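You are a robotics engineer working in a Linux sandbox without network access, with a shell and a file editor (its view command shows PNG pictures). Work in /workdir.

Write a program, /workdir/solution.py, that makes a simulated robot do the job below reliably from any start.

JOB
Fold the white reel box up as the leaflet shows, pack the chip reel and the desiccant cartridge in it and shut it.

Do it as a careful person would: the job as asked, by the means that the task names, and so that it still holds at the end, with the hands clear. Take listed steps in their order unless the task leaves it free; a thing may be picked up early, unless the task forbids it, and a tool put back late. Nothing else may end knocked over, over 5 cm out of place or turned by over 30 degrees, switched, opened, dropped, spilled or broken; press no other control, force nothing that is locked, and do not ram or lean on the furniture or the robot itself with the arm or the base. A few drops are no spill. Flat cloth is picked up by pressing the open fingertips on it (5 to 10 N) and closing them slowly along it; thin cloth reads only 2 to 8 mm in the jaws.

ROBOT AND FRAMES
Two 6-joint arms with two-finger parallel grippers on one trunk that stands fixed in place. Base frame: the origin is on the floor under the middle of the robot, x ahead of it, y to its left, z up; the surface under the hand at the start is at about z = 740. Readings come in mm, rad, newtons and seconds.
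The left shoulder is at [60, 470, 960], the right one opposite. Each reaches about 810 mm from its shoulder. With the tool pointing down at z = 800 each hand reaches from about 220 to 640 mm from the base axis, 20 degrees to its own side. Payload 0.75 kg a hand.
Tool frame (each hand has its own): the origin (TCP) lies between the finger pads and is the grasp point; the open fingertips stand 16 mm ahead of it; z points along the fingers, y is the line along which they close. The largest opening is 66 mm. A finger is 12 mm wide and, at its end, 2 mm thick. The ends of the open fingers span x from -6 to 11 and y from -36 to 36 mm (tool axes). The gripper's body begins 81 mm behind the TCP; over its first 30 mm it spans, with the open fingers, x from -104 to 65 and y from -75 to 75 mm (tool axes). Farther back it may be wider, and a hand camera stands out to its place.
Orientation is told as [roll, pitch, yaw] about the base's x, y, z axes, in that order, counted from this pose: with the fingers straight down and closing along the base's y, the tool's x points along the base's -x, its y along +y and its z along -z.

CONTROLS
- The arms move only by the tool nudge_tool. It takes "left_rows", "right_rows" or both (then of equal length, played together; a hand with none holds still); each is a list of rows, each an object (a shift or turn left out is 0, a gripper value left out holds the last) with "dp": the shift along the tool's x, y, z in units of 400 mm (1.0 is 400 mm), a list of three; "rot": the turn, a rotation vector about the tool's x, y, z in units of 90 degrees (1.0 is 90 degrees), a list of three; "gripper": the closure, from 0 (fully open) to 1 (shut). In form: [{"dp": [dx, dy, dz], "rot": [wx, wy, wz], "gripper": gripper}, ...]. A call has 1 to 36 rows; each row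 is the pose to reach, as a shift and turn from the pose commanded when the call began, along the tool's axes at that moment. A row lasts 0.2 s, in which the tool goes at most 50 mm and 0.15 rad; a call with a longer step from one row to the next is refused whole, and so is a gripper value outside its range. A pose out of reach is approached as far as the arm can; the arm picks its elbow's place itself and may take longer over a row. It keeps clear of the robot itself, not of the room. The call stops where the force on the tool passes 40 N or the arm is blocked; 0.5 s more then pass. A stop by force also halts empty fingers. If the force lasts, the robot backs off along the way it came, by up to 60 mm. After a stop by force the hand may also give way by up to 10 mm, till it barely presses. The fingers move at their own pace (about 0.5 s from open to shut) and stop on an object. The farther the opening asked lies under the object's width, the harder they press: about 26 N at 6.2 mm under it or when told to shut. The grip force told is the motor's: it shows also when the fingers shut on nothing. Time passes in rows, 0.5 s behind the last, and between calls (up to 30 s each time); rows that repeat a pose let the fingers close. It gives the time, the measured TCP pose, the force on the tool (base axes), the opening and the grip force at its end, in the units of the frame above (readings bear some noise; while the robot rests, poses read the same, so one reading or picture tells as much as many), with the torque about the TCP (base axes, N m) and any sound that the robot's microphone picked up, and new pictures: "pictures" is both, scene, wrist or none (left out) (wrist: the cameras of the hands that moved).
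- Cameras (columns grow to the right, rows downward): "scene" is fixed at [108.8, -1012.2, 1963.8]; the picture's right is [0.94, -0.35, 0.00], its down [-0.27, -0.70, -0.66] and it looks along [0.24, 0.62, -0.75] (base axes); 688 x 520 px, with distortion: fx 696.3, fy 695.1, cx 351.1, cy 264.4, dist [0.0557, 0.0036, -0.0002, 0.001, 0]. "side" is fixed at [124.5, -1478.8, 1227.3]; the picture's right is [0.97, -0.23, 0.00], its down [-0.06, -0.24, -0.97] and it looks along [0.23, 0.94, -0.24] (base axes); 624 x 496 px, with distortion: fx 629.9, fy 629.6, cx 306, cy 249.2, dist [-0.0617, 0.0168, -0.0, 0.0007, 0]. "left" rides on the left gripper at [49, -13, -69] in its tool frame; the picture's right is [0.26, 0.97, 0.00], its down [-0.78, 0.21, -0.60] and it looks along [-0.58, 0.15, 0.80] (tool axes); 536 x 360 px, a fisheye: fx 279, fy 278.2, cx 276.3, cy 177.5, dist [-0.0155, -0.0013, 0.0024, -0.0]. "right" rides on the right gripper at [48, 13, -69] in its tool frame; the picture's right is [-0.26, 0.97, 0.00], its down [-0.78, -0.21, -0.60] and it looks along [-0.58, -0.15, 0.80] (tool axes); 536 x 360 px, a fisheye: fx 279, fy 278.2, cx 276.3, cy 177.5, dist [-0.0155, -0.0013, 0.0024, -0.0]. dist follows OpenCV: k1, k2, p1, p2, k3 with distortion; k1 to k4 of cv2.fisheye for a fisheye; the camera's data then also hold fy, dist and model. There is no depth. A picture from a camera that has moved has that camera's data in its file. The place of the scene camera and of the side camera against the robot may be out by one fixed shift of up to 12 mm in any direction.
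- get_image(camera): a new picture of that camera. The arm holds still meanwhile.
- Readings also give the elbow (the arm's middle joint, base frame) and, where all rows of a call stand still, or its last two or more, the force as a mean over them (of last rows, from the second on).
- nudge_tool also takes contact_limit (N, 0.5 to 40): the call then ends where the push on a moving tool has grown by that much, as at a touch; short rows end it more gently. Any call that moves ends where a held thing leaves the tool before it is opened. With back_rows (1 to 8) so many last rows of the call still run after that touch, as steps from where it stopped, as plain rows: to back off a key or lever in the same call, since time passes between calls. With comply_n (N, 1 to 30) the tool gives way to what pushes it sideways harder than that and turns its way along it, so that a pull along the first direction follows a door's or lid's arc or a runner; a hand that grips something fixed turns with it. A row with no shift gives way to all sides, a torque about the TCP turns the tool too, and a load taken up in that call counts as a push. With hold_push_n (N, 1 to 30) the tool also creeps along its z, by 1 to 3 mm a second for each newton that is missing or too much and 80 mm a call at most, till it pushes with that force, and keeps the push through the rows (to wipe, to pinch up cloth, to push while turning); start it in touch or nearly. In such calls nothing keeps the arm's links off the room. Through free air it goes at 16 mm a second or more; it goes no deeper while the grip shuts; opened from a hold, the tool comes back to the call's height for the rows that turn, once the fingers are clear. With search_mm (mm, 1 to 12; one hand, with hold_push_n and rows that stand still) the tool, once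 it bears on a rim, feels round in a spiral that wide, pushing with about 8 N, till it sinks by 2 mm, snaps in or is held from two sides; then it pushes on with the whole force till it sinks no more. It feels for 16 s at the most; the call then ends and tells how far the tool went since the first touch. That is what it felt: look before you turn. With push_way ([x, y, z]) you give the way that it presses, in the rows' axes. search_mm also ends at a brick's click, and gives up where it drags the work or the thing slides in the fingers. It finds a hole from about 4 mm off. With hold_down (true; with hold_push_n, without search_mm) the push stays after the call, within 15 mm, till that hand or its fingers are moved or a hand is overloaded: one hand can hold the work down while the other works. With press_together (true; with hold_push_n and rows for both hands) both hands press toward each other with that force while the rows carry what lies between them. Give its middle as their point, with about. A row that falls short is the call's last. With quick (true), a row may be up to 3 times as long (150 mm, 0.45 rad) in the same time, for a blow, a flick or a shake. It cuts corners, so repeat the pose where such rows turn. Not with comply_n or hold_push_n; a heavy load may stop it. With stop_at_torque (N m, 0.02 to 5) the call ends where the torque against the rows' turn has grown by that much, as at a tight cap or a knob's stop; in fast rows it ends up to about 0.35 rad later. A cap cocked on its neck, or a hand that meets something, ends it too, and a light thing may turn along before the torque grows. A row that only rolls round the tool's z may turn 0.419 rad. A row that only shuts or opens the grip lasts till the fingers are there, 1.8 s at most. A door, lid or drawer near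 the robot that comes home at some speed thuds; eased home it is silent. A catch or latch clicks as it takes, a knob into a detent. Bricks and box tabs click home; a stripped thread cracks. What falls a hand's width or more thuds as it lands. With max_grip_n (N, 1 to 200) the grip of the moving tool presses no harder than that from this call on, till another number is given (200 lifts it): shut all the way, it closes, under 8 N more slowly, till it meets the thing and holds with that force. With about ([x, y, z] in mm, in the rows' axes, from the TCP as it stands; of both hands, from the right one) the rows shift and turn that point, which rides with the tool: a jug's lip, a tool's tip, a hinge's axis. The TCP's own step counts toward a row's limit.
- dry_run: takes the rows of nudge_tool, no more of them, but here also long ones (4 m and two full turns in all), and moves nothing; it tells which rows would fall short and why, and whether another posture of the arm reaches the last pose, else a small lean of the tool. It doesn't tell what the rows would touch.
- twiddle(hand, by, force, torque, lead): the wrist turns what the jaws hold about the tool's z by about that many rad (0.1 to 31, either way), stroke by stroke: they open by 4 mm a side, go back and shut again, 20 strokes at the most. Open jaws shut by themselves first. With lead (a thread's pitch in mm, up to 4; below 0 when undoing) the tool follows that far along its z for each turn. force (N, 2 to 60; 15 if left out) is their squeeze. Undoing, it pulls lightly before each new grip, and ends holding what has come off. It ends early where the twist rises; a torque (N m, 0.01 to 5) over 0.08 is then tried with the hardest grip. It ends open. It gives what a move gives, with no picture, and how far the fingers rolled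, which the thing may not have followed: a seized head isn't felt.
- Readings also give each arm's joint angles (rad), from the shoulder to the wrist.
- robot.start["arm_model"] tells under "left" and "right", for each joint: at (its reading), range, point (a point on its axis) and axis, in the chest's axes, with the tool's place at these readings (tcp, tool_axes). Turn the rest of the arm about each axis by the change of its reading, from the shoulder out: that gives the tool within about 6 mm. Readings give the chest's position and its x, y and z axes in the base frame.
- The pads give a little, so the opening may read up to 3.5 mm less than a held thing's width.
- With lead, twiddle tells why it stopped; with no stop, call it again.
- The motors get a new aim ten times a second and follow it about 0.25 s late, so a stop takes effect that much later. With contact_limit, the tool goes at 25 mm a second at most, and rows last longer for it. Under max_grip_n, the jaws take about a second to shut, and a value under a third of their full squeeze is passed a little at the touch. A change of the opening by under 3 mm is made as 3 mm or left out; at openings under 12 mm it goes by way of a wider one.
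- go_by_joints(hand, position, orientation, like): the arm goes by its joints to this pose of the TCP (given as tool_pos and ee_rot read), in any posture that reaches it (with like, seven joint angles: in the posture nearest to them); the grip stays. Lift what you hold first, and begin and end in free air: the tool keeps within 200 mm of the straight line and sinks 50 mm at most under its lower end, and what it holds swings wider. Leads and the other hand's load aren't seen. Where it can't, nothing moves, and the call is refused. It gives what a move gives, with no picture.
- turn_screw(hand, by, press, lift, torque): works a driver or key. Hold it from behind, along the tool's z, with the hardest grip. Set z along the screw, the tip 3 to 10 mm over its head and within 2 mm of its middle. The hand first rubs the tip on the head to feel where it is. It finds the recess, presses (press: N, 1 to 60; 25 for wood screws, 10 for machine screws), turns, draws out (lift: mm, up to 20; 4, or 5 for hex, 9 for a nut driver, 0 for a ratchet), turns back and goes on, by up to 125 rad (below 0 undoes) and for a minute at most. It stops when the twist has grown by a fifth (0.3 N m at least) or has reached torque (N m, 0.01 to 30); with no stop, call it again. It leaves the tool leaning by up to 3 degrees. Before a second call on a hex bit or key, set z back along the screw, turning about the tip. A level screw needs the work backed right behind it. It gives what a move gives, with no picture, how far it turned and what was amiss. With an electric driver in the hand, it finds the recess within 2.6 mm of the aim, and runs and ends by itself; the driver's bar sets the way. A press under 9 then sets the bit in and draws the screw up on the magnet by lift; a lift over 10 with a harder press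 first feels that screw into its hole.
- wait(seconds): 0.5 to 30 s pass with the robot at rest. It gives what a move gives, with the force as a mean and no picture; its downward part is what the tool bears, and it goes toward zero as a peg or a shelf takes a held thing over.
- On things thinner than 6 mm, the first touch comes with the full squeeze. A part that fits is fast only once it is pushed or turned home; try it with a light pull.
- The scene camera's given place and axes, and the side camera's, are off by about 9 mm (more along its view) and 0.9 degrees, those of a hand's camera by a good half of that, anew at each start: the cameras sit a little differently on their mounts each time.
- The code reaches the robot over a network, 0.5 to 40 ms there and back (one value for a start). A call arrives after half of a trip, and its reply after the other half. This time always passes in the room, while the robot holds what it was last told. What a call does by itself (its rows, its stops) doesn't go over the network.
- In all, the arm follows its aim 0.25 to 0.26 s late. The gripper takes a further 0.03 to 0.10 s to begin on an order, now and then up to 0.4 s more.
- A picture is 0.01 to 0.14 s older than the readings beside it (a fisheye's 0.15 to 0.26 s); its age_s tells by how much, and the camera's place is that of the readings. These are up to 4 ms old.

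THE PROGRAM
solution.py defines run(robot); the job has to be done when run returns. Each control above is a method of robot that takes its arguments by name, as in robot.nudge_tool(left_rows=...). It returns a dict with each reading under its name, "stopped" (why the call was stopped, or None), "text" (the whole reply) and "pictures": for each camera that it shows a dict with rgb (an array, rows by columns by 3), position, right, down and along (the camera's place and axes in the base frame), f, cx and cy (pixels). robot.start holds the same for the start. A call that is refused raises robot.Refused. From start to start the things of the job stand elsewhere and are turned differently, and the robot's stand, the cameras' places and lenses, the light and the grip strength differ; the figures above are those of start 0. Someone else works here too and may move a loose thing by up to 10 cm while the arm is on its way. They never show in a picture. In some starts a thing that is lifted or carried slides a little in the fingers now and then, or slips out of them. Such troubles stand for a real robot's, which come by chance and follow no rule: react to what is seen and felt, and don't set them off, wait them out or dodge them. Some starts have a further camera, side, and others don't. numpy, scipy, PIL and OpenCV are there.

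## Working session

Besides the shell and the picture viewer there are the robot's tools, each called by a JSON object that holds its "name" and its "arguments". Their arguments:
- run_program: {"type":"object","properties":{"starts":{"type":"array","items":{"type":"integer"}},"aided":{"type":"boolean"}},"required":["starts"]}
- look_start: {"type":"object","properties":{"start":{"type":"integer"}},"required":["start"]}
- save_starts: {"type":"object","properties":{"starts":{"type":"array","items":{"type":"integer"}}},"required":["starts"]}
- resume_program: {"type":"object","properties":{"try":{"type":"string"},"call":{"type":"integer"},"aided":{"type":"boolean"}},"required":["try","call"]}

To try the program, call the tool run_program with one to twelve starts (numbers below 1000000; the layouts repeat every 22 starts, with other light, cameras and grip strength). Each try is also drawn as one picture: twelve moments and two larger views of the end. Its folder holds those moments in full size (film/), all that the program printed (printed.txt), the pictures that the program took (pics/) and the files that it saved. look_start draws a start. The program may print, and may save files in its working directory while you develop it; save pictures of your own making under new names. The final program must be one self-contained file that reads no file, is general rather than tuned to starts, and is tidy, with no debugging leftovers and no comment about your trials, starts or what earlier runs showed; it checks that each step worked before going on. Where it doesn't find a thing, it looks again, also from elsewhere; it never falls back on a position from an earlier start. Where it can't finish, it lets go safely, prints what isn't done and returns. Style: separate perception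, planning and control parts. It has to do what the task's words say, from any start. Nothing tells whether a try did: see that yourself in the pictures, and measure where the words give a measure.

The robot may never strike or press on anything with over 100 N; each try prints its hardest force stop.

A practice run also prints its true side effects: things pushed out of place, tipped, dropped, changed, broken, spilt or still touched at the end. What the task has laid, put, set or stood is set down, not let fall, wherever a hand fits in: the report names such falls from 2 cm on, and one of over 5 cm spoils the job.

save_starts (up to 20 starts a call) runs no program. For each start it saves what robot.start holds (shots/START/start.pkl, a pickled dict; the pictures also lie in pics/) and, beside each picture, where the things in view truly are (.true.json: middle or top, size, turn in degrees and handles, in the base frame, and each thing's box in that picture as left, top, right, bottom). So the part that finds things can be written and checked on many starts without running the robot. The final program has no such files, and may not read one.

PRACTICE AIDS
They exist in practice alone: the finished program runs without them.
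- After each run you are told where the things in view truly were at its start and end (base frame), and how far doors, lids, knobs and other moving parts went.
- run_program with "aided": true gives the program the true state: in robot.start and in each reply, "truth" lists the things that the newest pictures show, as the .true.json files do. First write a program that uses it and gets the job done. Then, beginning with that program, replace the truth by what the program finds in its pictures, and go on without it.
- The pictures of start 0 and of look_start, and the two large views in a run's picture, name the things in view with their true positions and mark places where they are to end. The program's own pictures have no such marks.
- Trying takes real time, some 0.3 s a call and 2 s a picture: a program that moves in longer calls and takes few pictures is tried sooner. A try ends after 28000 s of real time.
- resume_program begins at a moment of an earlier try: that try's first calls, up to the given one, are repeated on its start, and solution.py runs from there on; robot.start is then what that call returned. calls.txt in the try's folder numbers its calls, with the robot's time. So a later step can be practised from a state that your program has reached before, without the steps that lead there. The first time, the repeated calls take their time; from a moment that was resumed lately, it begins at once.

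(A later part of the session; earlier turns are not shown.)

```bash
cd /workdir && cat src/e_plan2.py
```

```text
# ======================================================================================================
# Planning: the paths of the folds. A path is a list of stages, each a list of aims; it starts in free air.
# ======================================================================================================

NO_FORCE = np.zeros(3)


@dataclass
class Crease:
    """A place on the crease of a panel whose parent lies on the table."""
    hinge: np.ndarray
    out: np.ndarray
    length: float

    @classmethod
    def of(cls, box, name, along):
        _, point, out, outline = PANELS[name]
        point = vec(*point) + along * vec(*out)[::-1] ** 2
        return cls(box.at(*point, CARD / 2), box.way(*out), ((outline - point) @ out).max())

    def at(self, radius, degrees, behind=0.):
        """A point in the plane of the panel when it is folded so far, or some way behind that plane."""
        return self.hinge + self.radial(degrees) * radius - self.normal(degrees) * behind

    def radial(self, degrees):
        c, s = polar(1, degrees)
        return self.out * c + EZ * s

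    def normal(self, degrees):
        return self.radial(degrees + 90)

    def angle(self, point, behind=0.):
        """How far the panel is folded when a point lies some way behind it."""
        x, z = (point - self.hinge) @ self.out, (point - self.hinge)[2]
        return np.degrees(np.arctan2(z, x) % (2 * np.pi) + np.arcsin(min(behind / np.hypot(x, z), 1)))

    def hand(self, finger, lean, swing):
        """A pad facing the panel's edge, leaning under it and swung along it; also the finger's lower corner."""
        R = turn(np.cross(EZ, self.out), lean) @ turn(self.out, swing) @ hand_axes(-EZ, finger * self.out)
        corner = -1 if R[2, 0] > 0 else 1
        toe = np.degrees(np.arcsin(corner * R[:, 0] @ self.out)) + 5
        return turn(EZ, toe * np.sign(np.cross(self.out, corner * R[:, 0])[2])) @ R, fingertip(finger, corner=corner)


def crease_moment(degrees, rest=0.):
    """About what it takes to hold a long crease at an angle, in N mm."""
    return np.interp(degrees, (18, 60, 125, 165), (140, 200, 310, 520)) * np.clip((degrees - rest) / (18 + rest / 2), 0, 1)


def roll_path(box, name, along, finger, swing, span, top, push, lean=12.):
    """Catch the edge of a side or the front with a pad and lift it, so that the blank bends at a crease some span away."""
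    crease = Crease.of(box, name, along)
    if name == 'front':
        crease.length = FRONT_EDGE - WALL_V
    axis = Crease(crease.at(crease.length - span, 0), crease.out, span)
    edge = Aim(crease.at(crease.length, 0) - CARD / 2 * EZ, *crease.hand(finger, lean, swing), force=-push * crease.out, pace=4)
    beside = edge.shifted(5 * crease.out, force=NO_FORCE)

    def lifted(degrees, pace):
        force = axis.normal(degrees) * min(1, .4 + degrees / 30) * (.3 + 185 / span) - axis.radial(degrees) * (push + min(degrees / 10, 2))
        return edge.but(point=axis.at(axis.length - degrees / 14, degrees, CARD / 2), force=force, pace=pace)

    hover = beside.shifted(30 * EZ, pace=30)
    return [[hover], [beside.shifted(6 * EZ, pace=30), beside.but(force=-3 * EZ)], [edge],
            [lifted(1, 1.5), lifted(3, 3), *(lifted(a, 8) for a in np.linspace(8, top, 5))],
            [*(lifted(a, 14).but(force=-3 * crease.out) for a in np.linspace(top, 2, 5)[1:]), beside.shifted(8 * (crease.out + EZ), pace=8), hover]]


def wall_grip(box, name, along, finger, swing):
    crease = Crease.of(box, name, along)
    R = turn(crease.out, swing) @ hand_axes(-EZ, finger * crease.out)
    return Aim(crease.at(crease.length - 15, 90) - 3.2 * crease.out * (name == 'front'), R, vec(TIP_X, 0, 2), 40, pace=20)


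def tilt_path(box, name, along, finger, swing, pinned, top, share):
    """Take an upright wall and tip the box about the crease of a pinned panel; the hand turns by a share of that."""
    crease, (axis, centre) = Crease.of(box, name, along), box.hinges[pinned]
    grip = wall_grip(box, name, along, finger, swing)
    knee = crease.hinge if share == 1 else box.at(0, (WALL_V + LID_V) / 2, CARD / 2)

    def tipped(degrees):
        held = turn(axis, -degrees * share)
        return grip.but(point=centre + turn(axis, -degrees) @ (knee - centre) + held @ (grip.point - knee),
                        R=held @ grip.R, gap=0, pace=16)

    up = [tipped(a) for a in np.linspace(0, top, 5)]
    return [[grip.shifted(50 * EZ, gap=OPEN)], [grip, up[0].but(hold=3)], up[1:],
            [*up[-2::-1], grip.but(hold=2), grip.shifted(50 * EZ, gap=OPEN)]]


def fold_path(box, name, along, finger, swing, final, lean=12.):
    """Put a pad under the raised edge of a panel, and push the panel up and over."""
    crease, rest = Crease.of(box, name, along), max(box.angles[name], 7.)
    (R, tip), slope, radius = crease.hand(finger, lean, swing), 85.5 - lean, crease.length - 11

    def pushed(degrees):
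        moment = crease_moment(degrees, rest) * (1 if 'side' in name else .7)
        if degrees >= slope:
            return Aim(crease.at(radius, degrees, 2), R, tip, force=crease.normal(degrees) * moment / radius, pace=7)
        edge, down = crease.at(crease.length, degrees, CARD / 2), -crease.radial(slope)
        point = edge + down * min(np.interp(degrees, (10, 45), (9, 12)), (edge[2] - TABLE - 1) / -down[2])
        preload = 4 * np.cos(np.radians(degrees)) * crease.radial(degrees)
        return Aim(point, R, tip, force=crease.normal(degrees) * moment / crease.length - preload, pace=6)

    first = pushed(rest).but(pace=4)
    beside = first.shifted(10 * crease.out, force=NO_FORCE)
    hover = beside.shifted(EZ * (crease.at(crease.length, rest)[2] + 25 - beside.point[2]), pace=30)
    marks = [rest, *(a for a in (95, 120, 137) if rest + 10 < a < final - 6), final]
    strokes = [[pushed(a) for a in np.linspace(low, high, 2 + int((high - low) / 14))[1:]] for low, high in zip(marks, marks[1:])]
    back = [pushed(a).but(force=NO_FORCE, pace=14) for a in np.linspace(final, np.clip(final - 80, 65, 75), 5)[1:]]
    return [[hover], [beside.shifted(6 * EZ, pace=30), beside, first], *strokes, [*back, back[-1].shifted(50 * EZ, pace=25)]]


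def ear_path(box, name, heading, lean, finger, final):
    """Take an ear loosely between the fingers and twist it in. Twisting ahead of it, and sliding toward its crease,
    holds the side out, so that the ear's lower edge stays off the card."""
    side, (_, v), (_, out), outline = PANELS[name]
    along, u = box.R @ attitude(heading, lean)[:, 2], np.sign(outline[0][0]) * (SIDE_U + 46)

    def forked(degrees, lead, wall=86., gap=5 + lean / 4.5, pace=9):
        radius = np.interp(degrees, (45, 100, 135), (38, 29, 36))
        normal = box.folded({side: wall, name: degrees + lead}).frames[name][0][:, 2]
        point = box.folded({side: wall, name: degrees}).at(u, v + out * radius, CARD / 2, name)
        return Aim(point, hand_axes(along, finger * normal), vec(TIP_X, 0, 2), gap, pace=pace)

    rest = min(box.angles[name], 80)
    astride = forked(rest, 0, box.angles[side], 30, 20)
    arc = [forked(a, np.interp(a, (35, 80), (22, 6))) for a in np.linspace(rest + 3, final, 10)]
    back = [forked(a, 0, 89, pace=14) for a in np.linspace(final, 80, 4)[1:]]
    return [[astride.shifted(40 * EZ)], [astride, forked(rest, 0).but(hold=2), *arc[:6]], arc[6:],
            [*back, back[-1].but(gap=30, hold=1), back[-1].shifted(40 * EZ, gap=30, pace=20)]]


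def front_shape(box, wall, bend):
    """The front with its wall at an angle and its two upper creases bent by so much on average."""
    inner = np.interp(bend, (0, 15, 55, 90), (0, 12, 42, 88))
    return box.folded({'front': wall, 'top': 2 * bend - inner, 'inner': inner})


def curl_path(box, finger, swing, lean=12.):
    """Put a pad under the raised edge of the front, and raise it till the wall stands and its top bends."""
    out, edge = box.way(0, -1), box.at(0, -FRONT_EDGE, 0, 'inner')
    R, tip = Crease.of(box, 'front', 0).hand(finger, lean, swing)
    first = Aim(edge - min(edge[2] - TABLE - 3, 10) * EZ, R, tip, pace=5)
    beside = first.shifted(10 * out)

    def raised(wall, bend, under, force):
        return Aim(front_shape(box, wall, bend).at(0, -FRONT_EDGE, 1, 'inner') - under * EZ, R, tip, force=-force * out, pace=6)

    def curled(wall, bend, force):
        shape = front_shape(box, wall, bend)
        return Aim(shape.at(0, -207, 0, 'inner'), R, tip, force=force * shape.frames['inner'][0][:, 2], pace=7)

    curl = [first.but(force=-3 * out), raised(20, 4, 10, 3), raised(33, 7, 11, 3), raised(46, 8, 12, 2.5),
            curled(66, 9, 2), curled(88, 10, 2.4), curled(91, 25, 4), curled(91, 38, 5)]
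    back = [aim.but(force=NO_FORCE, pace=15) for aim in curl[-2:2:-1]]
    return [[beside.shifted(35 * EZ, pace=30)], [beside.but(pace=15), *curl], [*back, back[-1].shifted(60 * EZ, pace=25)]]


def tuck_path(box, finger, swing, again):
    """Bring the inner wall over the ears: by pushing on it, or, if it has been bent over before, by standing the front wall up.
    Pinch the double wall low down, so that the tabs scrape over the floor, and bear down, which draws them into their slots."""
    inward, crease = box.way(0, 1), Crease.of(box, 'front', 0)

    def hand(lean):
        return turn(box.way(1, 0), lean) @ turn(inward, swing) @ hand_axes(-EZ, finger * inward)

    def pushed(wall, top, inner, radius, force, pace=6, lean=25, pinch=True):
        shape = box.folded({'front': wall, 'top': top, 'inner': inner})
        point, normal = shape.at(0, -169.2 - radius, -1, 'inner'), shape.frames['inner'][0][:, 2]
        gap = (box.local(point)[1] + WALL_V + 4) / np.cos(np.radians(lean)) - force * (normal @ -inward) / 4 if pinch else 40
        return Aim(point, hand(lean), fingertip(finger, gap), gap, force * (normal[2] * EZ if pinch else normal), pace)

    def propped(wall, force):
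        return Aim(crease.at(43, wall, CARD / 2), hand(42), fingertip(-finger, 46), 46, force * crease.normal(wall), 6)

    def astride(gap, height, press=0, hold=0):
        return Aim(box.at(0, -WALL_V - CARD / 2 + max(gap, 9.5) / 2, height), hand(0), fingertip(), gap, -press * EZ, 6, hold)

    over = [propped(40, 0), propped(55, 1), propped(72, 3), propped(88, 5)] if again else \
        [pushed(*shape, pinch=False) for shape in ((50, 28, 12, 24, 1), (72, 34, 12, 20, 2.5), (88, 45, 16, 14, 8, 4),
                                                   (89, 68, 20, 12, 11, 1.2), (89, 92, 22, 13, 12, 1.2))] + [pushed(88, 92, 30, 20, 10, 3)]
    regrip = [astride(22, 7, hold=2), astride(22, 14, hold=1), astride(0, 14, hold=4)]
    down = [pushed(88, 90, 42, 27, 9), pushed(88, 90, 54, 30, 9, lean=20), pushed(88, 90, 62, 32, 9, lean=14)]
    down += [astride(18, 19, press=8, hold=1), astride(0, 16, press=8, hold=3)] if again else \
        [astride(36, 22, press=5), astride(36, 7, press=6, hold=2), astride(22, 7, press=4, hold=2), *regrip]
    beside = over[0].shifted(-35 * inward, force=NO_FORCE, pace=20)
    return [[beside.shifted(40 * EZ, pace=30)], [beside, *over], down, [astride(0, 7, press=15, hold=22)], regrip,
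            [astride(30, 9, hold=3), astride(30, 90).but(pace=20)]]


def seat_path(box, finger, lean):
    """Press on the top of the double wall with both fingertips, to drive its tabs home."""
    R = turn(box.way(1, 0), lean) @ hand_axes(-EZ, finger * box.way(1, 0))
    top = Aim(box.at(0, -INNER_FACE - 3, WALL + CARD), R, fingertip(), pace=4)
    return [[top.shifted(40 * EZ, pace=30)], [top.shifted(6 * EZ, pace=15), top.but(force=-14 * EZ, hold=3)], [top, top.shifted(40 * EZ, pace=20)]]


def raise_path(box, along, finger, swing, flat):
    """Lift a flat lid by its flap, which leaves a gap under it; from there push it up with shut jaws till the back wall stands."""
    def hand(lean):
        closing = box.way(0, *polar(1, -lean))
        return turn(closing, swing) @ hand_axes(np.cross(closing, box.way(1, 0)), finger * closing)

    def held(back, gap=0, pull=2, hold=0):
        flap = box.angles['flap'] - back / 3
        shape = box.folded({'back': back, 'lid': back / 12, 'flap': flap})
        return Aim(shape.at(along, FLAP_V + 30, CARD / 2, 'flap'), hand(90 - flap - back), vec(TIP_X, 0, 2), gap,
                   pull * shape.frames['back'][0][:, 1], 20, hold)

    def lifted(back, lid, force=1., pace=14):
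        shape, lean = box.folded({'back': back, 'lid': lid}), np.interp(back + lid, (5, 20, 124), (48, 60, 62))
        point = shape.at(along, FLAP_V, 0, 'lid') - box.way(0, *polar(28, max(back + lid, 111 - lean)))
        point[2] = max(point[2], TABLE + 3)
        return Aim(point, hand(lean), gap=0, force=force * shape.frames['lid'][0][:, 2], pace=pace)

    astride, let_go, under = held(0, 30, 0), held(8, 34, 0, 2), lifted(4, 0, 0, 8)
    arc = [lifted(*step) for step in ((8, 1), (16, 3), (30, 6), (48, 9), (68, 11), (88, 13), (90, 24))]
    down = [lifted(*step, 0, 20) for step in ((80, 16), (55, 10), (28, 6))]
    by_flap = [[astride.shifted(-45 * astride.R[:, 2])], [astride, held(0, 0, 0, 3), held(8), held(22), held(35), held(48, hold=10)],
               [held(35), held(22), held(8, 0, 0), let_go, let_go.shifted(-45 * let_go.R[:, 2])]]
    from_below = [[under.shifted(box.way(0, 60, 50), pace=20)], [under.shifted(box.way(0, 35, 3), pace=20), under, *arc],
                  [*down, down[-1].shifted(box.way(0, 70, 45), pace=25)]]
    return by_flap + from_below if flat else from_below


def shut_path(box, finger, swing):
    """Push the lid over close to its hinge, till it is ajar and the other finger stands behind the back wall; then bear down on it.
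    A lid that has been over before gives way too easily for that, so the other finger first stands the back wall up."""
    def hand(degrees):
        closing = box.way(0, *polar(1, np.interp(degrees, (50, 110, 120, 164), (105, 116, 124, 156))))
        return turn(closing, swing) @ hand_axes(np.cross(box.way(1, 0), closing), finger * closing)

    def pushed(back, lid, radius, force):
        shape = box.folded({'back': back, 'lid': lid})
        return Aim(shape.at(0, LID_V + radius, -1, 'lid'), hand(back + lid), fingertip(finger), force=force * shape.frames['lid'][0][:, 2], pace=9)

    def propped(back, force):
        return Aim(crease.at(41, back, 2), hand(back + lid - 15), fingertip(-finger), force=force * crease.normal(back), pace=6)

    back, lid, crease = box.angles['back'], box.angles['lid'], Crease.of(box, 'back', 0)
    up = [propped(back, 0), propped((back + 90) / 2, 2), propped(90, 4)] if lid > 35 else \
        [pushed(*step) for step in ((back, lid, 165, 0), (65, lid + 2, 130, 1), (88, lid + 6, 80, 2), (90, 34, 56, 2.5), (90, 48, 56, 2.5))]
    ajar = pushed(90, 74, 61, 2)
    down = [ajar.shifted(box.way(0, -2, -13), force=box.way(0, -1, -force), pace=2) for force in (3, 6, 9, 9)]
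    return [[up[0].shifted(box.way(0, 70, 20), pace=25)], [*up, pushed(90, max(lid, 60), 57, 2.5), ajar], down, [ajar.free().shifted(box.way(0, 15, 50))]]


def flap_path(box, lean):
    """Keep the box from sliding while the lid comes over. Sweep the flap's edge in over the front wall with the sides of the fingers,
    and rub along it, which lets it slip down behind that wall. Press the lid home."""
    def at(v, z, lean=lean, push=0, pace=20, hold=0):
        return Aim(box.at(0, v, z), box.R @ attitude(90, lean), fingertip(corner=-1), 50, box.way(0, push), pace, hold)

    sweep = [at(v, WALL + 10, push=push, pace=5) for v, push in ((-130, 0), (-118, 3), (-108, 4.5), (-98, 5))]
    home = at(-75, WALL + 2).but(tip=fingertip(corner=1), force=-6 * EZ, pace=5, hold=2)
    return [[at(-140, 60, 42)], [at(-123, 36, 42), at(-WALL_V - 3, 36, 42, pace=4, hold=1)], [at(-155, 38, 42), at(-165, 95).but(gap=OPEN, hold=2)],
            [at(-150, WALL + 10, pace=15), *sweep],
            [sweep[-1].shifted(box.way(u, 0, 2), pace=5) for u in (-18, 18, -12, 0)],
            [at(-106, WALL + 10, push=2, pace=2), at(-125, 66, pace=8), at(-165, 95).but(gap=OPEN, hold=2)],
            [at(-150, 125), home.free().shifted(65 * EZ), home.shifted(35 * EZ, force=-2 * EZ, pace=15), home], [home.free().shifted(50 * EZ, pace=10)]]


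def carry_path(box, name, along, finger, swing, site):
    """Take an upright wall and slide the box to another site."""
    grips = [wall_grip(box.placed(*between), name, along, finger, swing) for between in np.linspace(box.site, site, 7)]
    return [[grips[0].shifted(50 * EZ, gap=OPEN)], [grips[0], grips[0].but(gap=0, hold=3)],
            [*(grip.shifted(2 * EZ, gap=0, pace=16) for grip in grips), grips[-1].but(gap=0, hold=1)],
            [grips[-1].but(hold=2), grips[-1].shifted(50 * EZ, gap=OPEN)]]


def pressing_tip(R, gap):
    """The point of the hand that presses on the table, and the opening: both fingertips if they are level, else the lower one."""
    level = abs(R[..., 2, 1]) < .05
    tip = fingertip() + np.where(level[..., None], -np.sign(R[..., 2, :1]) * TIP_HALF_WIDTH * EX, -np.sign(R[..., 2, 1:2]) * (OPEN + 3) / 2 * EY)
    return tip, np.where(level, gap, OPEN)


def press_aim(point, R, force, gap):
    """A single fingertip presses more lightly."""
    tip, gap = pressing_tip(R, gap)
    return Aim(point, R, tip, float(gap), force * (min(1, 7 / -force[2]) if tip[1] else 1), 4)


def pin_path(box, spot, R, force, gap):
    press = press_aim(box.at(*spot, CARD), R, box.way(*force), gap)
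    return [[press.free().shifted(35 * EZ)], [press.free().shifted(6 * EZ), press.but(force=-5 * EZ, hold=1)], [press]]


def drag_path(track, R):
    """Slide a fingertip lightly over the table."""
    ahead = np.gradient(track, axis=0)
    return [press_aim(point, R, 3 * way / max(np.linalg.norm(way), 4) - 4 * EZ, 0) for point, way in zip(track, ahead)]


def take_reel_path(site, slant, finger):
    """Grip the standing reel by its rim, some degrees from the top, and lift it out of its holder."""
    normal = about_z(site[2]) @ EY
    outward = turn(normal, slant) @ EZ
    grip = Aim(vec(*site[:2], REEL_HEIGHT) + (REEL_RADIUS - BITE) * outward, hand_axes(-outward, finger * normal), pace=15)
    return [[grip.shifted(75 * outward, pace=30)], [grip, grip.but(gap=0, hold=4)],
            [grip.shifted(12 * EZ, gap=0, pace=6), grip.shifted(75 * EZ, gap=0)]]


def lay_reel_path(box, heading, finger):
    """From over a corner, stand the reel's far edge on the floor, and let its near edge down on the lower finger."""
    ahead = box.way(*polar(1, heading))

    def hand(lean):
        along = np.sin(np.radians(lean)) * ahead - np.cos(np.radians(lean)) * EZ
        return hand_axes(along, -finger * (EZ + ahead))

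    def lowered(foot, slope, lean, gap, depth=BITE, pace=10):
        run, rise = polar(2 * REEL_RADIUS, slope)
        return Aim(box.at(0, 2, CARD + rise) + (foot - run) * ahead, hand(lean), fingertip(finger, gap) - depth * EZ, gap, pace=pace)

    standing = lowered(76, 40, 50, REEL_WIDTH).but(gap=0)
    arc = [lowered(*step) for step in ((77, 37, 50, 26), (79, 33, 48, 34), (81, 29, 45, 44), (83, 25, 41, 55), (86, 21, 36, OPEN), (89, 14, 30, OPEN))]
    last = lowered(89, 6, 24, OPEN, 0, 3).shifted(-5 * ahead, hold=1)
    return [[standing.shifted(95 * EZ - 12 * ahead, pace=30)], [standing.shifted(25 * EZ - 4 * ahead, pace=15), standing.but(pace=5, hold=1)],
            arc, [last], [last.shifted(30 * EZ, pace=10), last.shifted(90 * EZ, pace=30)]]


def nudge_reel_path(box, heading, finger, off, goal):
    """From a corner of the box, push the lying reel from so far off the middle (toward that corner) to a goal."""
    out = box.way(*polar(1, heading))
    R = hand_axes(.25 * out - EZ, finger * np.cross(EZ, out))
    start, end = (Aim(box.at(0, 0, CARD + 9) + (REEL_RADIUS + 10 + extra) * out, R, gap=0, pace=4) for extra in (min(off + 5, 16), goal))
    return [[start.shifted(70 * EZ, pace=30)], [start.but(pace=12), end.but(force=-1.5 * out, hold=2)],
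            [end.shifted(4 * out), end.shifted(70 * EZ, pace=20)]]


def cartridge_grip(centre, R, finger, lean):
    """The jaws across the width of the desiccant cartridge."""
    return Aim(centre - 2 * EZ, turn(R[:, 1], lean) @ hand_axes(-EZ, finger * R[:, 1]), fingertip() - 2 * EZ, pace=15)


def take_cartridge_path(site, finger, lean):
    grip = cartridge_grip(vec(*site[:2], TABLE + CARTRIDGE[2]), about_z(site[2]), finger, lean)
    return [[grip.shifted(70 * EZ, pace=30)], [grip, grip.but(gap=0, hold=4)], [grip.shifted(10 * EZ, gap=0, pace=6), grip.shifted(70 * EZ, gap=0)]]


def put_cartridge_path(place, R, finger, lean):
    grip = cartridge_grip(place + CARTRIDGE[2] * EZ, R, finger, lean).but(gap=0)
    return [[grip.shifted(90 * EZ, pace=30)], [grip.shifted(12 * EZ), grip.but(force=-2 * EZ, pace=4, hold=1)],
            [grip.but(gap=OPEN, hold=3), grip.shifted(90 * EZ, gap=OPEN, pace=20, hold=1)]]


def lay_cartridge_path(box, heading, finger, lean):
    return put_cartridge_path(box.at(0, 0, CARD + REEL_WIDTH), box.R @ turn(EZ, heading), finger, lean)
```

```bash
cd /workdir && cat src/e_plan3.py
```

```text
# ======================================================================================================
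# Planning: the steps, and the ways to do each
# ======================================================================================================

FINGER_CHOICES, SWINGS = (1, -1), (0, -12, 12, -24, 24)
WALLS, EARS = ('side+', 'side-', 'front'), ('back ear+', 'back ear-', 'front ear+', 'front ear-')
EYE, GAZE = vec(49, 0, -69), unit(vec(-.35, 0, .94))

# Notches (u, v) of the blank in which a fingertip can push it, and the way that each is open without a hold from the opposite one
NOTCHES = np.array(_symmetric([(113.5, -179.5), (108.5, 378), (131, 176)]))
ESCAPES = np.array(_symmetric([(0, 0), (.93, -.37), (0, 0)]))

# Sites (x, y, degrees) around which both arms reach the tray, the lid, or a box that is nearly shut
TRAY_HOME, LID_HOME, SHUT_HOME = (410, -10, -12), (405, -130, -4), (400, -10, 0)


@dataclass
class Way:
    """One way to do a step: its path for a box, how much it is liked, where (u, v) the other hand may pin the box,
    and where the hand needs the table under it."""
    path: partial
    liking: float = 0.
    pins: list = ()
    feet: list = ()

    def outline(self, box):
        """A few poses that stand for the whole path."""
        return stacked([aim for stage in self.path(box) for aim in stage[::-3][::-1]])

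    def __getitem__(self, key):
        return self.path.keywords[key]


@dataclass
class Step:
    """The ways to do a step and the panels that they touch. The other hand either takes one of the helpers' ways,
    or pins the box with some force (u, v, z) and opening. Sweep gives the blocks that the card moves through."""
    ways: list
    touches: tuple
    home: tuple = TRAY_HOME
    pin_force: tuple = (0, 0, -15)
    pin_gap: float = OPEN
    helpers: list = ()
    sweep: partial = None
    hands: tuple = HANDS


def sign_of(name):
    return -1 if name.endswith('-') else 1


def roll_step(name):
    """Give the front a first bend by lifting its edge, or a side by lifting the blank at the opposite edge."""
    if name == 'front':
        return front_step(partial(roll_path, name=name, along=0, span=FRONT_EDGE - WALL_V, top=53, push=3.5), -2)
    s = sign_of(name)
    path = partial(roll_path, name=sided('side', -s), span=2 * SIDE_U + WALL, top=34, push=6.5)
    ways = [Way(partial(path, along=along, finger=finger, swing=swing), -abs(swing) / 100,
                [(s * 137, np.clip(along + shift, -70, 70)) for shift in (0, -40, 40)], [(-s * 166, along)])
            for along, finger, swing in product((-85, -40, 0, 40, 85), FINGER_CHOICES, SWINGS)]
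    return Step(ways, (sided('side', -s),), pin_force=(-3.5 * s, 0, -15), sweep=partial(tipped_blocks, pinned=name, degrees=36))


def tilt_step(name):
    """Give a panel a first bend, by tipping the box about its crease."""
    s, kind = sign_of(name), name.rstrip('+-')
    walls, alongs, pins, top, share, gap, home = {
        'side': ([sided('side', -s)], (-70, 0, 70), [(s * 137, v) for v in (0, -60, 60)], 45, 1, OPEN, TRAY_HOME),
        'front': (['side+', 'side-'], (20, 60), [(u, -142) for u in (0, -50, 50)], 42, 1, 20, TRAY_HOME),
        'wing': ([sided('side', -s)], (-20, 60), [(s * 128, v) for v in (270, 240, 310)], 45, 1, 30, LID_HOME),
        'flap': (['front'], (-50, 0, 50), [(u, 402) for u in (0, -50, 50)], 45, .5, 30, LID_HOME)}[kind]
    ways = [Way(partial(tilt_path, name=wall, along=along, finger=finger, swing=swing, pinned=name, top=top, share=share), -abs(swing) / 200, pins)
            for wall, along, finger, swing in product(walls, alongs, FINGER_CHOICES, (0, -15, 15, -30, 30))]
    return Step(ways, tuple(walls), home, (0, 0, -8), gap, sweep=partial(tipped_blocks, pinned=name, degrees=top))


def fold_step(name, final):
    s, kind = sign_of(name), name.rstrip('+-')
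    places = {'side': [(v, [(-s * u, np.clip(v, -65, 65)) for u in (20, 60)]) for v in (-85, -40, 0, 40, 85)],
              'wing': [(v, [(-s * u, max(v - back, 200)) for back in (0, 50) for u in (0, 50)]) for v in (230, 280, 330)],
              'flap': [(u, [(u, v) for v in (280, 250, 225)]) for u in (-55, 0, 55)]}[kind]
    ways = [Way(partial(fold_path, name=name, along=along, finger=finger, swing=swing, final=final, lean=lean),
                -abs(swing) / 100 + (lean - 14) / 40, pins)
            for (along, pins), finger, swing, lean in product(places, FINGER_CHOICES, SWINGS, (8, 14))]
    return Step(ways, (name,), TRAY_HOME if kind == 'side' else LID_HOME, (*3 * vec(*PANELS[name][2]), -14),
                sweep=partial(swung_blocks, hinges=(name,), shapes=np.linspace([45], [final], 6)))


def ear_step(name, final):
    ways = [Way(partial(ear_path, name=name, heading=heading, lean=lean, finger=finger, final=final), -lean / 50,
                [(0, -PANELS[name][2][1] * v) for v in (20, 55)])
            for (heading, lean), finger in product([(0, 0), *product(range(0, 360, 45), (10, 20))], FINGER_CHOICES)]
    return Step(ways, (PANELS[name][0],), pin_force=(0, 0, -10))


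def front_step(path, brace):
    ways = [Way(partial(path, finger=finger, swing=swing), -abs(swing) / 100, [(u, v) for v in (40, 10) for u in (0, -40, 40)])
            for finger, swing in product(FINGER_CHOICES, SWINGS)]
    return Step(ways, ('front', 'front ear+', 'front ear-'), pin_force=(0, brace, -15))


def seat_step():
    return Step([Way(partial(seat_path, finger=finger, lean=lean), -abs(lean) / 30) for finger, lean in product(FINGER_CHOICES, (0, -6, 6))], WALLS)


def lid_sweep(*shapes):
    return partial(swung_blocks, hinges=('back', 'lid'), shapes=shapes)


def raise_step(flat):
    ways = [Way(partial(raise_path, along=along, finger=finger, swing=swing, flat=flat), -abs(swing) / 150, [(along, v) for v in (-40, -65)])
            for along, finger, swing in product((-40, 0, 40), FINGER_CHOICES, SWINGS)]
    return Step(ways, ('back',), LID_HOME, (0, 0, -9), sweep=lid_sweep((25, 5), (55, 10), (90, 0), (90, 26)))


def lay_step(name, hand):
    if name == 'reel':
        ways = [Way(partial(lay_reel_path, heading=heading, finger=finger)) for heading, finger in product((45, 135), FINGER_CHOICES)]
    else:
        ways = [Way(partial(lay_cartridge_path, heading=heading, finger=finger, lean=lean), -abs(lean) / 100)
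                for heading, finger, lean in product(range(0, 180, 30), FINGER_CHOICES, (0, -15, 15))]
    return Step(ways, WALLS, SHUT_HOME, hands=(hand,))


def nudge_step(heading, off, goal):
    return Step([Way(partial(nudge_reel_path, heading=heading, finger=finger, off=off, goal=goal)) for finger in FINGER_CHOICES], WALLS, SHUT_HOME)


def shut_step():
    return Step([Way(partial(flap_path, lean=lean), -abs(lean - 21) / 40) for lean in (15, 21, 28)], tuple(HINGES), SHUT_HOME,
                helpers=[Way(partial(shut_path, finger=finger, swing=swing), -abs(swing) / 100) for finger, swing in product(FINGER_CHOICES, SWINGS)],
                sweep=lid_sweep((60, 10), (90, 20), (90, 50)))


def carry_step(walls, site):
    return Step([Way(partial(carry_path, name=wall, along=along, finger=finger, swing=swing, site=site), -abs(swing) / 200 - abs(along) / 400)
                 for wall, along, finger, swing in product(walls, (-60, 0, 60), FINGER_CHOICES, (0, -20, 20, -40, 40))], walls)


# ======================================================================================================
# Planning: which hand does a step and how, what the other hand does, and where the box has to stand
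# ======================================================================================================

@dataclass
class Plan:
    """The helper gives the other hand's path for a box."""
    ease: float = -np.inf
    hand: str = None
    way: Way = None
    helper: partial = None


PARTS = {'reel': ('reel', 'holder'), 'cartridge': ('cartridge',), 'leaflet': ('leaflet',)}


def thing_blocks(name, site):
    """The room that a thing takes up."""
    R = about_z(site[2])
    holder = [((0, 0, TABLE), R, (62, 35, 42))]
    parts = {'reel': [((0, 0, REEL_HEIGHT + 20), R, (90, 10, 70)), *holder], 'holder': holder,
             'cartridge': [((0, 0, TABLE), R, CARTRIDGE * vec(1, 1, 2))],
             'leaflet': [((0, 0, 872), R @ turn(EY, -54), (166, 212, 5)), ((60, 0, TABLE), R, (140, 225, 20))]}
    return [Block(placed(vec(*centre)[None], site)[0], axes, vec(*half)) for centre, axes, half in parts[name]]


def home_site(box, home):
    """A home, mirrored for a box that has its lid to the right."""
    x, y, yaw = home[0], home[1] * np.sign(np.cos(box.yaw)), np.radians(home[2] if np.cos(box.yaw) > 0 else 180 - home[2])
    return vec(x, y, box.yaw + wrap(yaw - box.yaw))


def edge_points(box):
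    table = EDGE_TABLE[::4]
    return box.place(np.c_[table[:, :2], np.zeros(len(table))], table[:, 4].astype(int))


def rest_aim(hand):
    side = np.sign(SHOULDER[hand][1])
    return Aim(vec(390, side * 370, 1060), attitude(-side * 75, 24))


def survey_aims(hand):
    side = np.sign(SHOULDER[hand][1])
    return [Aim(vec(x, side * y, 1075), attitude(side * heading, 0)) for x, y, heading in ((410, 340, 60), (340, 190, -15), (390, 170, -95))]


class Attitudes:
    """Attitudes of a hand, by heading (away from its shoulder), lean and roll, and how much each is liked."""

    def __init__(self, headings, leans):
        angles = grid(headings, leans, (0, 270, 90))
        self.R = np.array([attitude(*row) for row in angles])
        self.liking = -abs(angles[:, 0]) / 500 - abs(angles[:, 1] - 15) / 200 - angles[:, 2] % 180 / 250


REACHING, SLIDING = Attitudes((-75, 75, 25), (6, 46, 10)), Attitudes((-180, 150, 30), (6, 16, 10))


class Stances:
    """Attitudes for one hand at some points of the table; those at the first points are liked more."""

    def __init__(self, hand, points, attitudes=REACHING):
        outward = np.arctan2(*(points - SHOULDER[hand]).T[1::-1])
        self.R = (about_z(outward)[:, None] @ attitudes.R).reshape(-1, 3, 3)
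        self.index = np.repeat(np.arange(len(points)), len(attitudes.R))
        self.points, self.liking = points[self.index], np.tile(attitudes.liking, len(points)) - .07 * self.index

    def presses(self, gap, shifts):
        """For each attitude, the poses that press at some shifts from its point."""
        tips, gaps = pressing_tip(self.R, gap)
        p = (self.points - np.einsum('nij,nj->ni', self.R, tips))[:, None] + shifts
        return p, np.broadcast_to(self.R[:, None], (*p.shape, 3)), np.broadcast_to(gaps[:, None], p.shape[:2])


class Planner:
    """Knows the things on the table (name: site) and its near edge, and chooses among the ways to do a step."""
    LEAST, FAIR, GOOD = -.15, .2, .5

    def __init__(self, estimate):
        self.estimate, self.things, self.edge = estimate, {}, vec(300, 0)

    def blocks(self, but=()):
        return [block for name, site in self.things.items() if name not in but for block in thing_blocks(name, site)]

    def room(self, hand, box, touches=(), but=()):
        return Room(self.estimate.kinematics(hand), self.blocks(but), sum((raised_blocks(shape, touches) for shape in self.estimate.shapes(box)), []))

    def support(self, points):
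        """How far points lie within the table's edge."""
        return points[..., 0] - self.edge[0] - self.edge[1] * points[..., 1]

    def space(self, points):
        """How far sets of points keep from the robot's platform and the things."""
        return np.min([block.distance(points).min(-1) for block in (PLATFORM, *self.blocks())], 0)

    def plan(self, box, step):
        return self._plan(box, step, self._outlines(box, step.ways))

    @staticmethod
    def _outlines(box, ways):
        p, R, gap = map(np.array, zip(*(way.outline(box) for way in ways)))
        return box.local(p), box.R.T @ R, gap

    def _plan(self, box, step, outlines, least=-.3):
        swept = step.sweep(box) if step.sweep else []
        limit = min((self.space(np.vstack([block.points() for block in swept])) - 3) / 15, 1) if swept else 1
        if limit < least:
            return Plan()
        p, R, gap = outlines[0] @ box.R.T + box.origin, box.R @ outlines[1], outlines[2]
        rooms = {hand: self.room(hand, box, step.touches) for hand in step.hands}
        rated = [(ease, hand, i) for hand in step.hands for i, ease in enumerate(np.minimum(rooms[hand].ease_of(p, R, gap), limit))
                 if ease > least and all(self.support(box.at(*foot)) > 0 for foot in step.ways[i].feet)]
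        best, merit, known = Plan(), -np.inf, {}
        for ease, hand, i in sorted(rated, key=lambda r: -r[0] - step.ways[r[2]].liking)[:25]:
            way, helper = step.ways[i], None
            if ease + way.liking > merit and (way.pins or step.helpers):
                arm = rooms[hand].swept(p[i], R[i], gap[i])
                helper_ease, helper = self._helper(other(hand), box, step, arm) if step.helpers else \
                    self._pin(other(hand), box, step, way.pins, swept, arm, known)
                ease = min(ease, helper_ease)
            if ease + way.liking > merit and ease > least:
                best, merit = Plan(ease, hand, way, helper), ease + way.liking
        return best

    def _helper(self, hand, box, step, arm):
        room = self.room(hand, box, step.touches).beside(arm)
        eases = room.ease_of(*map(np.array, zip(*(way.outline(box) for way in step.helpers))))
        best = np.argmax(eases + [way.liking for way in step.helpers])
        return eases[best], step.helpers[best].path

    def _pin(self, hand, box, step, spots, swept, arm, known):
        """The most comfortable way to press on one of some spots beside the other arm, and its ease."""
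        key = hand, tuple(spots)
        if key not in known:
            room, stances = self.room(hand, box), Stances(hand, np.array([box.at(*spot, CARD) for spot in spots]))
            room.blocks += swept
            poses = stances.presses(step.pin_gap, np.outer((35, 0), EZ))
            known[key] = room, stances, poses, np.where(self.support(stances.points) > 0, room.ease_of(*poses), -np.inf)
        room, stances, poses, alone = known[key]
        chosen = np.argsort(-alone - stances.liking)[:60]
        eases = np.minimum(alone[chosen], room.beside(arm).ease_of(*(part[chosen, 1:] for part in poses)))
        best = np.argmax(eases + stances.liking[chosen])
        return 1.5 * eases[best], partial(pin_path, spot=spots[stances.index[chosen[best]]], R=stances.R[chosen[best]],
                                          force=step.pin_force, gap=step.pin_gap)

    def free_sites(self, box, home):
        """Sites to which the box can slide straight from here, the nearest to a home first."""
        home = home_site(box, home)
        sites = home + grid((-72, 108, 18), (-225, 225, 25), (-.5, .875, .125)) * vec(1, 1, np.sign(np.cos(box.yaw)))
        apart = lambda site: np.linalg.norm((sites - site) * vec(1.6, 1, 250), axis=1)
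        sites = sites[np.argsort(apart(home) + .4 * apart(box.site))]
        rim = edge_points(box.placed(0, 0, 0))
        now = self.space(placed(rim, box.site))
        for site in sites[(self.support(sites) > 75) & (apart(box.site) > 12)]:
            if self.space(placed(rim, site)) > 18 and self.space(placed(rim, np.linspace(box.site, site, 8))).min() > min(now - 1, 12):
                yield site

    def site_for(self, box, step):
        """A site where the step is easier than here, if there is one."""
        outlines = self._outlines(box, step.ways)
        best, ease = None, max(self._plan(box, step, outlines).ease + .1, -.1)
        for tried, site in enumerate(islice(self.free_sites(box, step.home), 500)):
            if ease > self.GOOD - tried / 1000:
                break
            plan = self._plan(box.placed(*site), step, outlines, ease)
            if plan.way:
                best, ease = site, plan.ease
        return best

    def drag(self, box, site):
        """Paths on which the fingertips, in opposite notches of the blank, slide it to another site; and their ease."""
        tracks = np.array([[box.placed(*between).at(*notch) for between in np.linspace(box.site, site, 5)] for notch in NOTCHES])
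        ways, options = unit(np.gradient(tracks, axis=1) + 2 * EZ) * vec(1, 1, 0), {}
        tracks += ways * np.linspace(0, 2, 5)[:, None]
        holds = np.minimum(self.support(tracks).min(1) / 15 - .5, 1 - 6 * ((ways @ box.R)[..., :2] * ESCAPES[:, None]).sum(2).max(1))
        for hand in HANDS:
            room, stances = self.room(hand, box), Stances(hand, tracks[:, 2], SLIDING)
            p, R, gap = stances.presses(0, (tracks - tracks[:, 2:3])[stances.index])
            digging = Posture(hand, room.kinematics.joints(p, R)[0]).digging(tracks[stances.index], ways[stances.index]).max(1)
            undercut = (stances.R[..., 2] * unit(box.origin - stances.points)).sum(1)
            eases = np.min([room.ease_of(p, R, gap), (.62 - digging) * 2, .45 + undercut], 0).reshape(len(tracks), -1)
            eases = np.minimum(eases + SLIDING.liking / 4, holds[:, None])
            options[hand] = [(row.max(), drag_path(track, R[row.argmax()]))
                             for row, track, R in zip(eases, tracks, stances.R.reshape(len(tracks), -1, 3, 3))]
        pairs = [(min(options['left'][i][0], options['right'][j][0]), options['left'][i][1], options['right'][j][1])
                 for i, j in np.argwhere((NOTCHES[:, None] * NOTCHES < 0).all(2))]
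        for ease, left, right in sorted(pairs, key=lambda pair: -pair[0])[:30]:
            if all(self.room('left', box).beside(self.room('right', box).swept(*stacked([b]))).ease([a]) > min(ease, .3) - .01 for a, b in zip(left, right)):
                return ease, {'left': left, 'right': right}
        return -np.inf, None

    def take(self, box, name):
        """The best way to take a thing; its path is made from the thing's site."""
        ways = [Way(partial(take_reel_path, slant=slant, finger=finger), -abs(slant) / 100)
                for slant, finger in product((0, -15, 15, -30, 30), FINGER_CHOICES)] if name == 'reel' else \
            [Way(partial(take_cartridge_path, finger=finger, lean=lean), -abs(lean) / 100) for finger, lean in product(FINGER_CHOICES, (0, -15, 15))]
        outlines = [np.array(part) for part in zip(*(way.outline(self.things[name]) for way in ways))]
        plans = [Plan(ease, hand, way) for hand in HANDS for way, ease in zip(ways, self.room(hand, box, but=PARTS[name]).ease_of(*outlines))]
        return max(plans, key=lambda plan: plan.ease + plan.way.liking)

    def parking(self, box, is_bare):
        """A site for the cartridge out of the blank's way, unless it is there already."""
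        needed = np.vstack([edge_points(box.placed(*between)) for turned in (-.15, .25)
                            for between in np.linspace(box.site, home_site(box, TRAY_HOME) + turned * EZ, 4)])
        now = self.things['cartridge']
        sites = np.vstack([now, grid((300, 620, 20), (-660, 660, 20), (0, 0, 1))])
        room = np.linalg.norm(sites[:, None, :2] - needed[:, :2], axis=2).min(1)
        around = placed(np.array([(x, y, TABLE) for x, y in ring(55) + ring(20, count=4)]), sites)
        clear = np.min([block.distance(around).min(1) for block in self.blocks(PARTS['cartridge'])], 0) > 70
        near = np.linalg.norm((sites - SHOULDER[self.take(box, 'cartridge').hand])[:, :2], axis=1) < 540
        merit = np.where(is_bare(around).all(1) & clear & near, np.minimum(room, 150) - np.linalg.norm((sites - now)[:, :2], axis=1) / 20, 0)
        return sites[np.argmax(merit)] if room[0] < 60 and merit.max() > room[0] + 15 else None

    def set_down(self, box, site, hand):
        paths = [put_cartridge_path(vec(*site[:2], TABLE), about_z(site[2]), finger, 0) for finger in FINGER_CHOICES]
        return max(paths, key=lambda path: self.room(hand, box).ease(sum(path, [])))

    def order_of_sides(self, box):
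        """The far side first, unless the near one is much easier to begin with."""
        far, near = WALLS[:2] if np.cos(box.yaw) > 0 else WALLS[1::-1]

        def best_ease(step):
            site = None if self.plan(box, step).ease > self.FAIR else self.site_for(box, step)
            return self.plan(box if site is None else box.placed(*site), step).ease

        ease = best_ease(roll_step(far))
        return (far, near) if ease > .1 or ease > best_ease(roll_step(near)) - .1 else (near, far)

    def _gazes(self, box, hand, point, distance):
        """Aims at which a hand's camera sees a point clear of the fingers, their lines of sight, and their ease."""
        tip, R = EYE + distance * GAZE, Stances(hand, point[None]).R
        return [Aim(point, axes, tip) for axes in R], R @ GAZE, self.room(hand, box).ease_of((point - R @ tip)[:, None], R[:, None], OPEN)

    def viewpoints(self, box, name):
        """For each hand, the better one first, the aim from which it sees best how far a panel is folded."""
        point, motion = box.at(*np.mean(PANELS[name][3], 0), 0, name), box.frames[name][0][:, 2] * (name != 'base')
        options = []
        for hand in HANDS:
            aims, sight, ease = self._gazes(box, hand, point, 250)
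            merit = 2 * np.minimum(ease, .5) + np.minimum(np.linalg.norm(np.cross(sight, motion), axis=1), .8) - .3 * sight[:, 2] + REACHING.liking / 10
            options.append((merit.max(), hand, aims[merit.argmax()]))
        return [(hand, aim) for merit, hand, aim in sorted(options, key=lambda option: -option[0]) if merit > .8]

    def close_looks(self, box, hand):
        """Aims from which a hand sees the blank in postures that differ much."""
        options = []
        for u, v in product((-90, 90), (-110, 110, 260)):
            aims, _, ease = self._gazes(box, hand, box.at(u, v), 200)
            options += [aim for aim, easy in zip(aims, ease > .6) if easy]
        joints = self.estimate.kinematics(hand).joints(*stacked(options)[:2])[0] * vec(2, 2, 2, 1, 2, .5)
        chosen = [np.argmin(np.linalg.norm(joints - joints.mean(0), axis=1))]
        for _ in range(3):
            chosen.append(np.argmax(np.linalg.norm(joints[:, None] - joints[chosen], axis=2).min(1)))
        return [options[i] for i in sorted(chosen, key=lambda i: joints[i, 5])]
```

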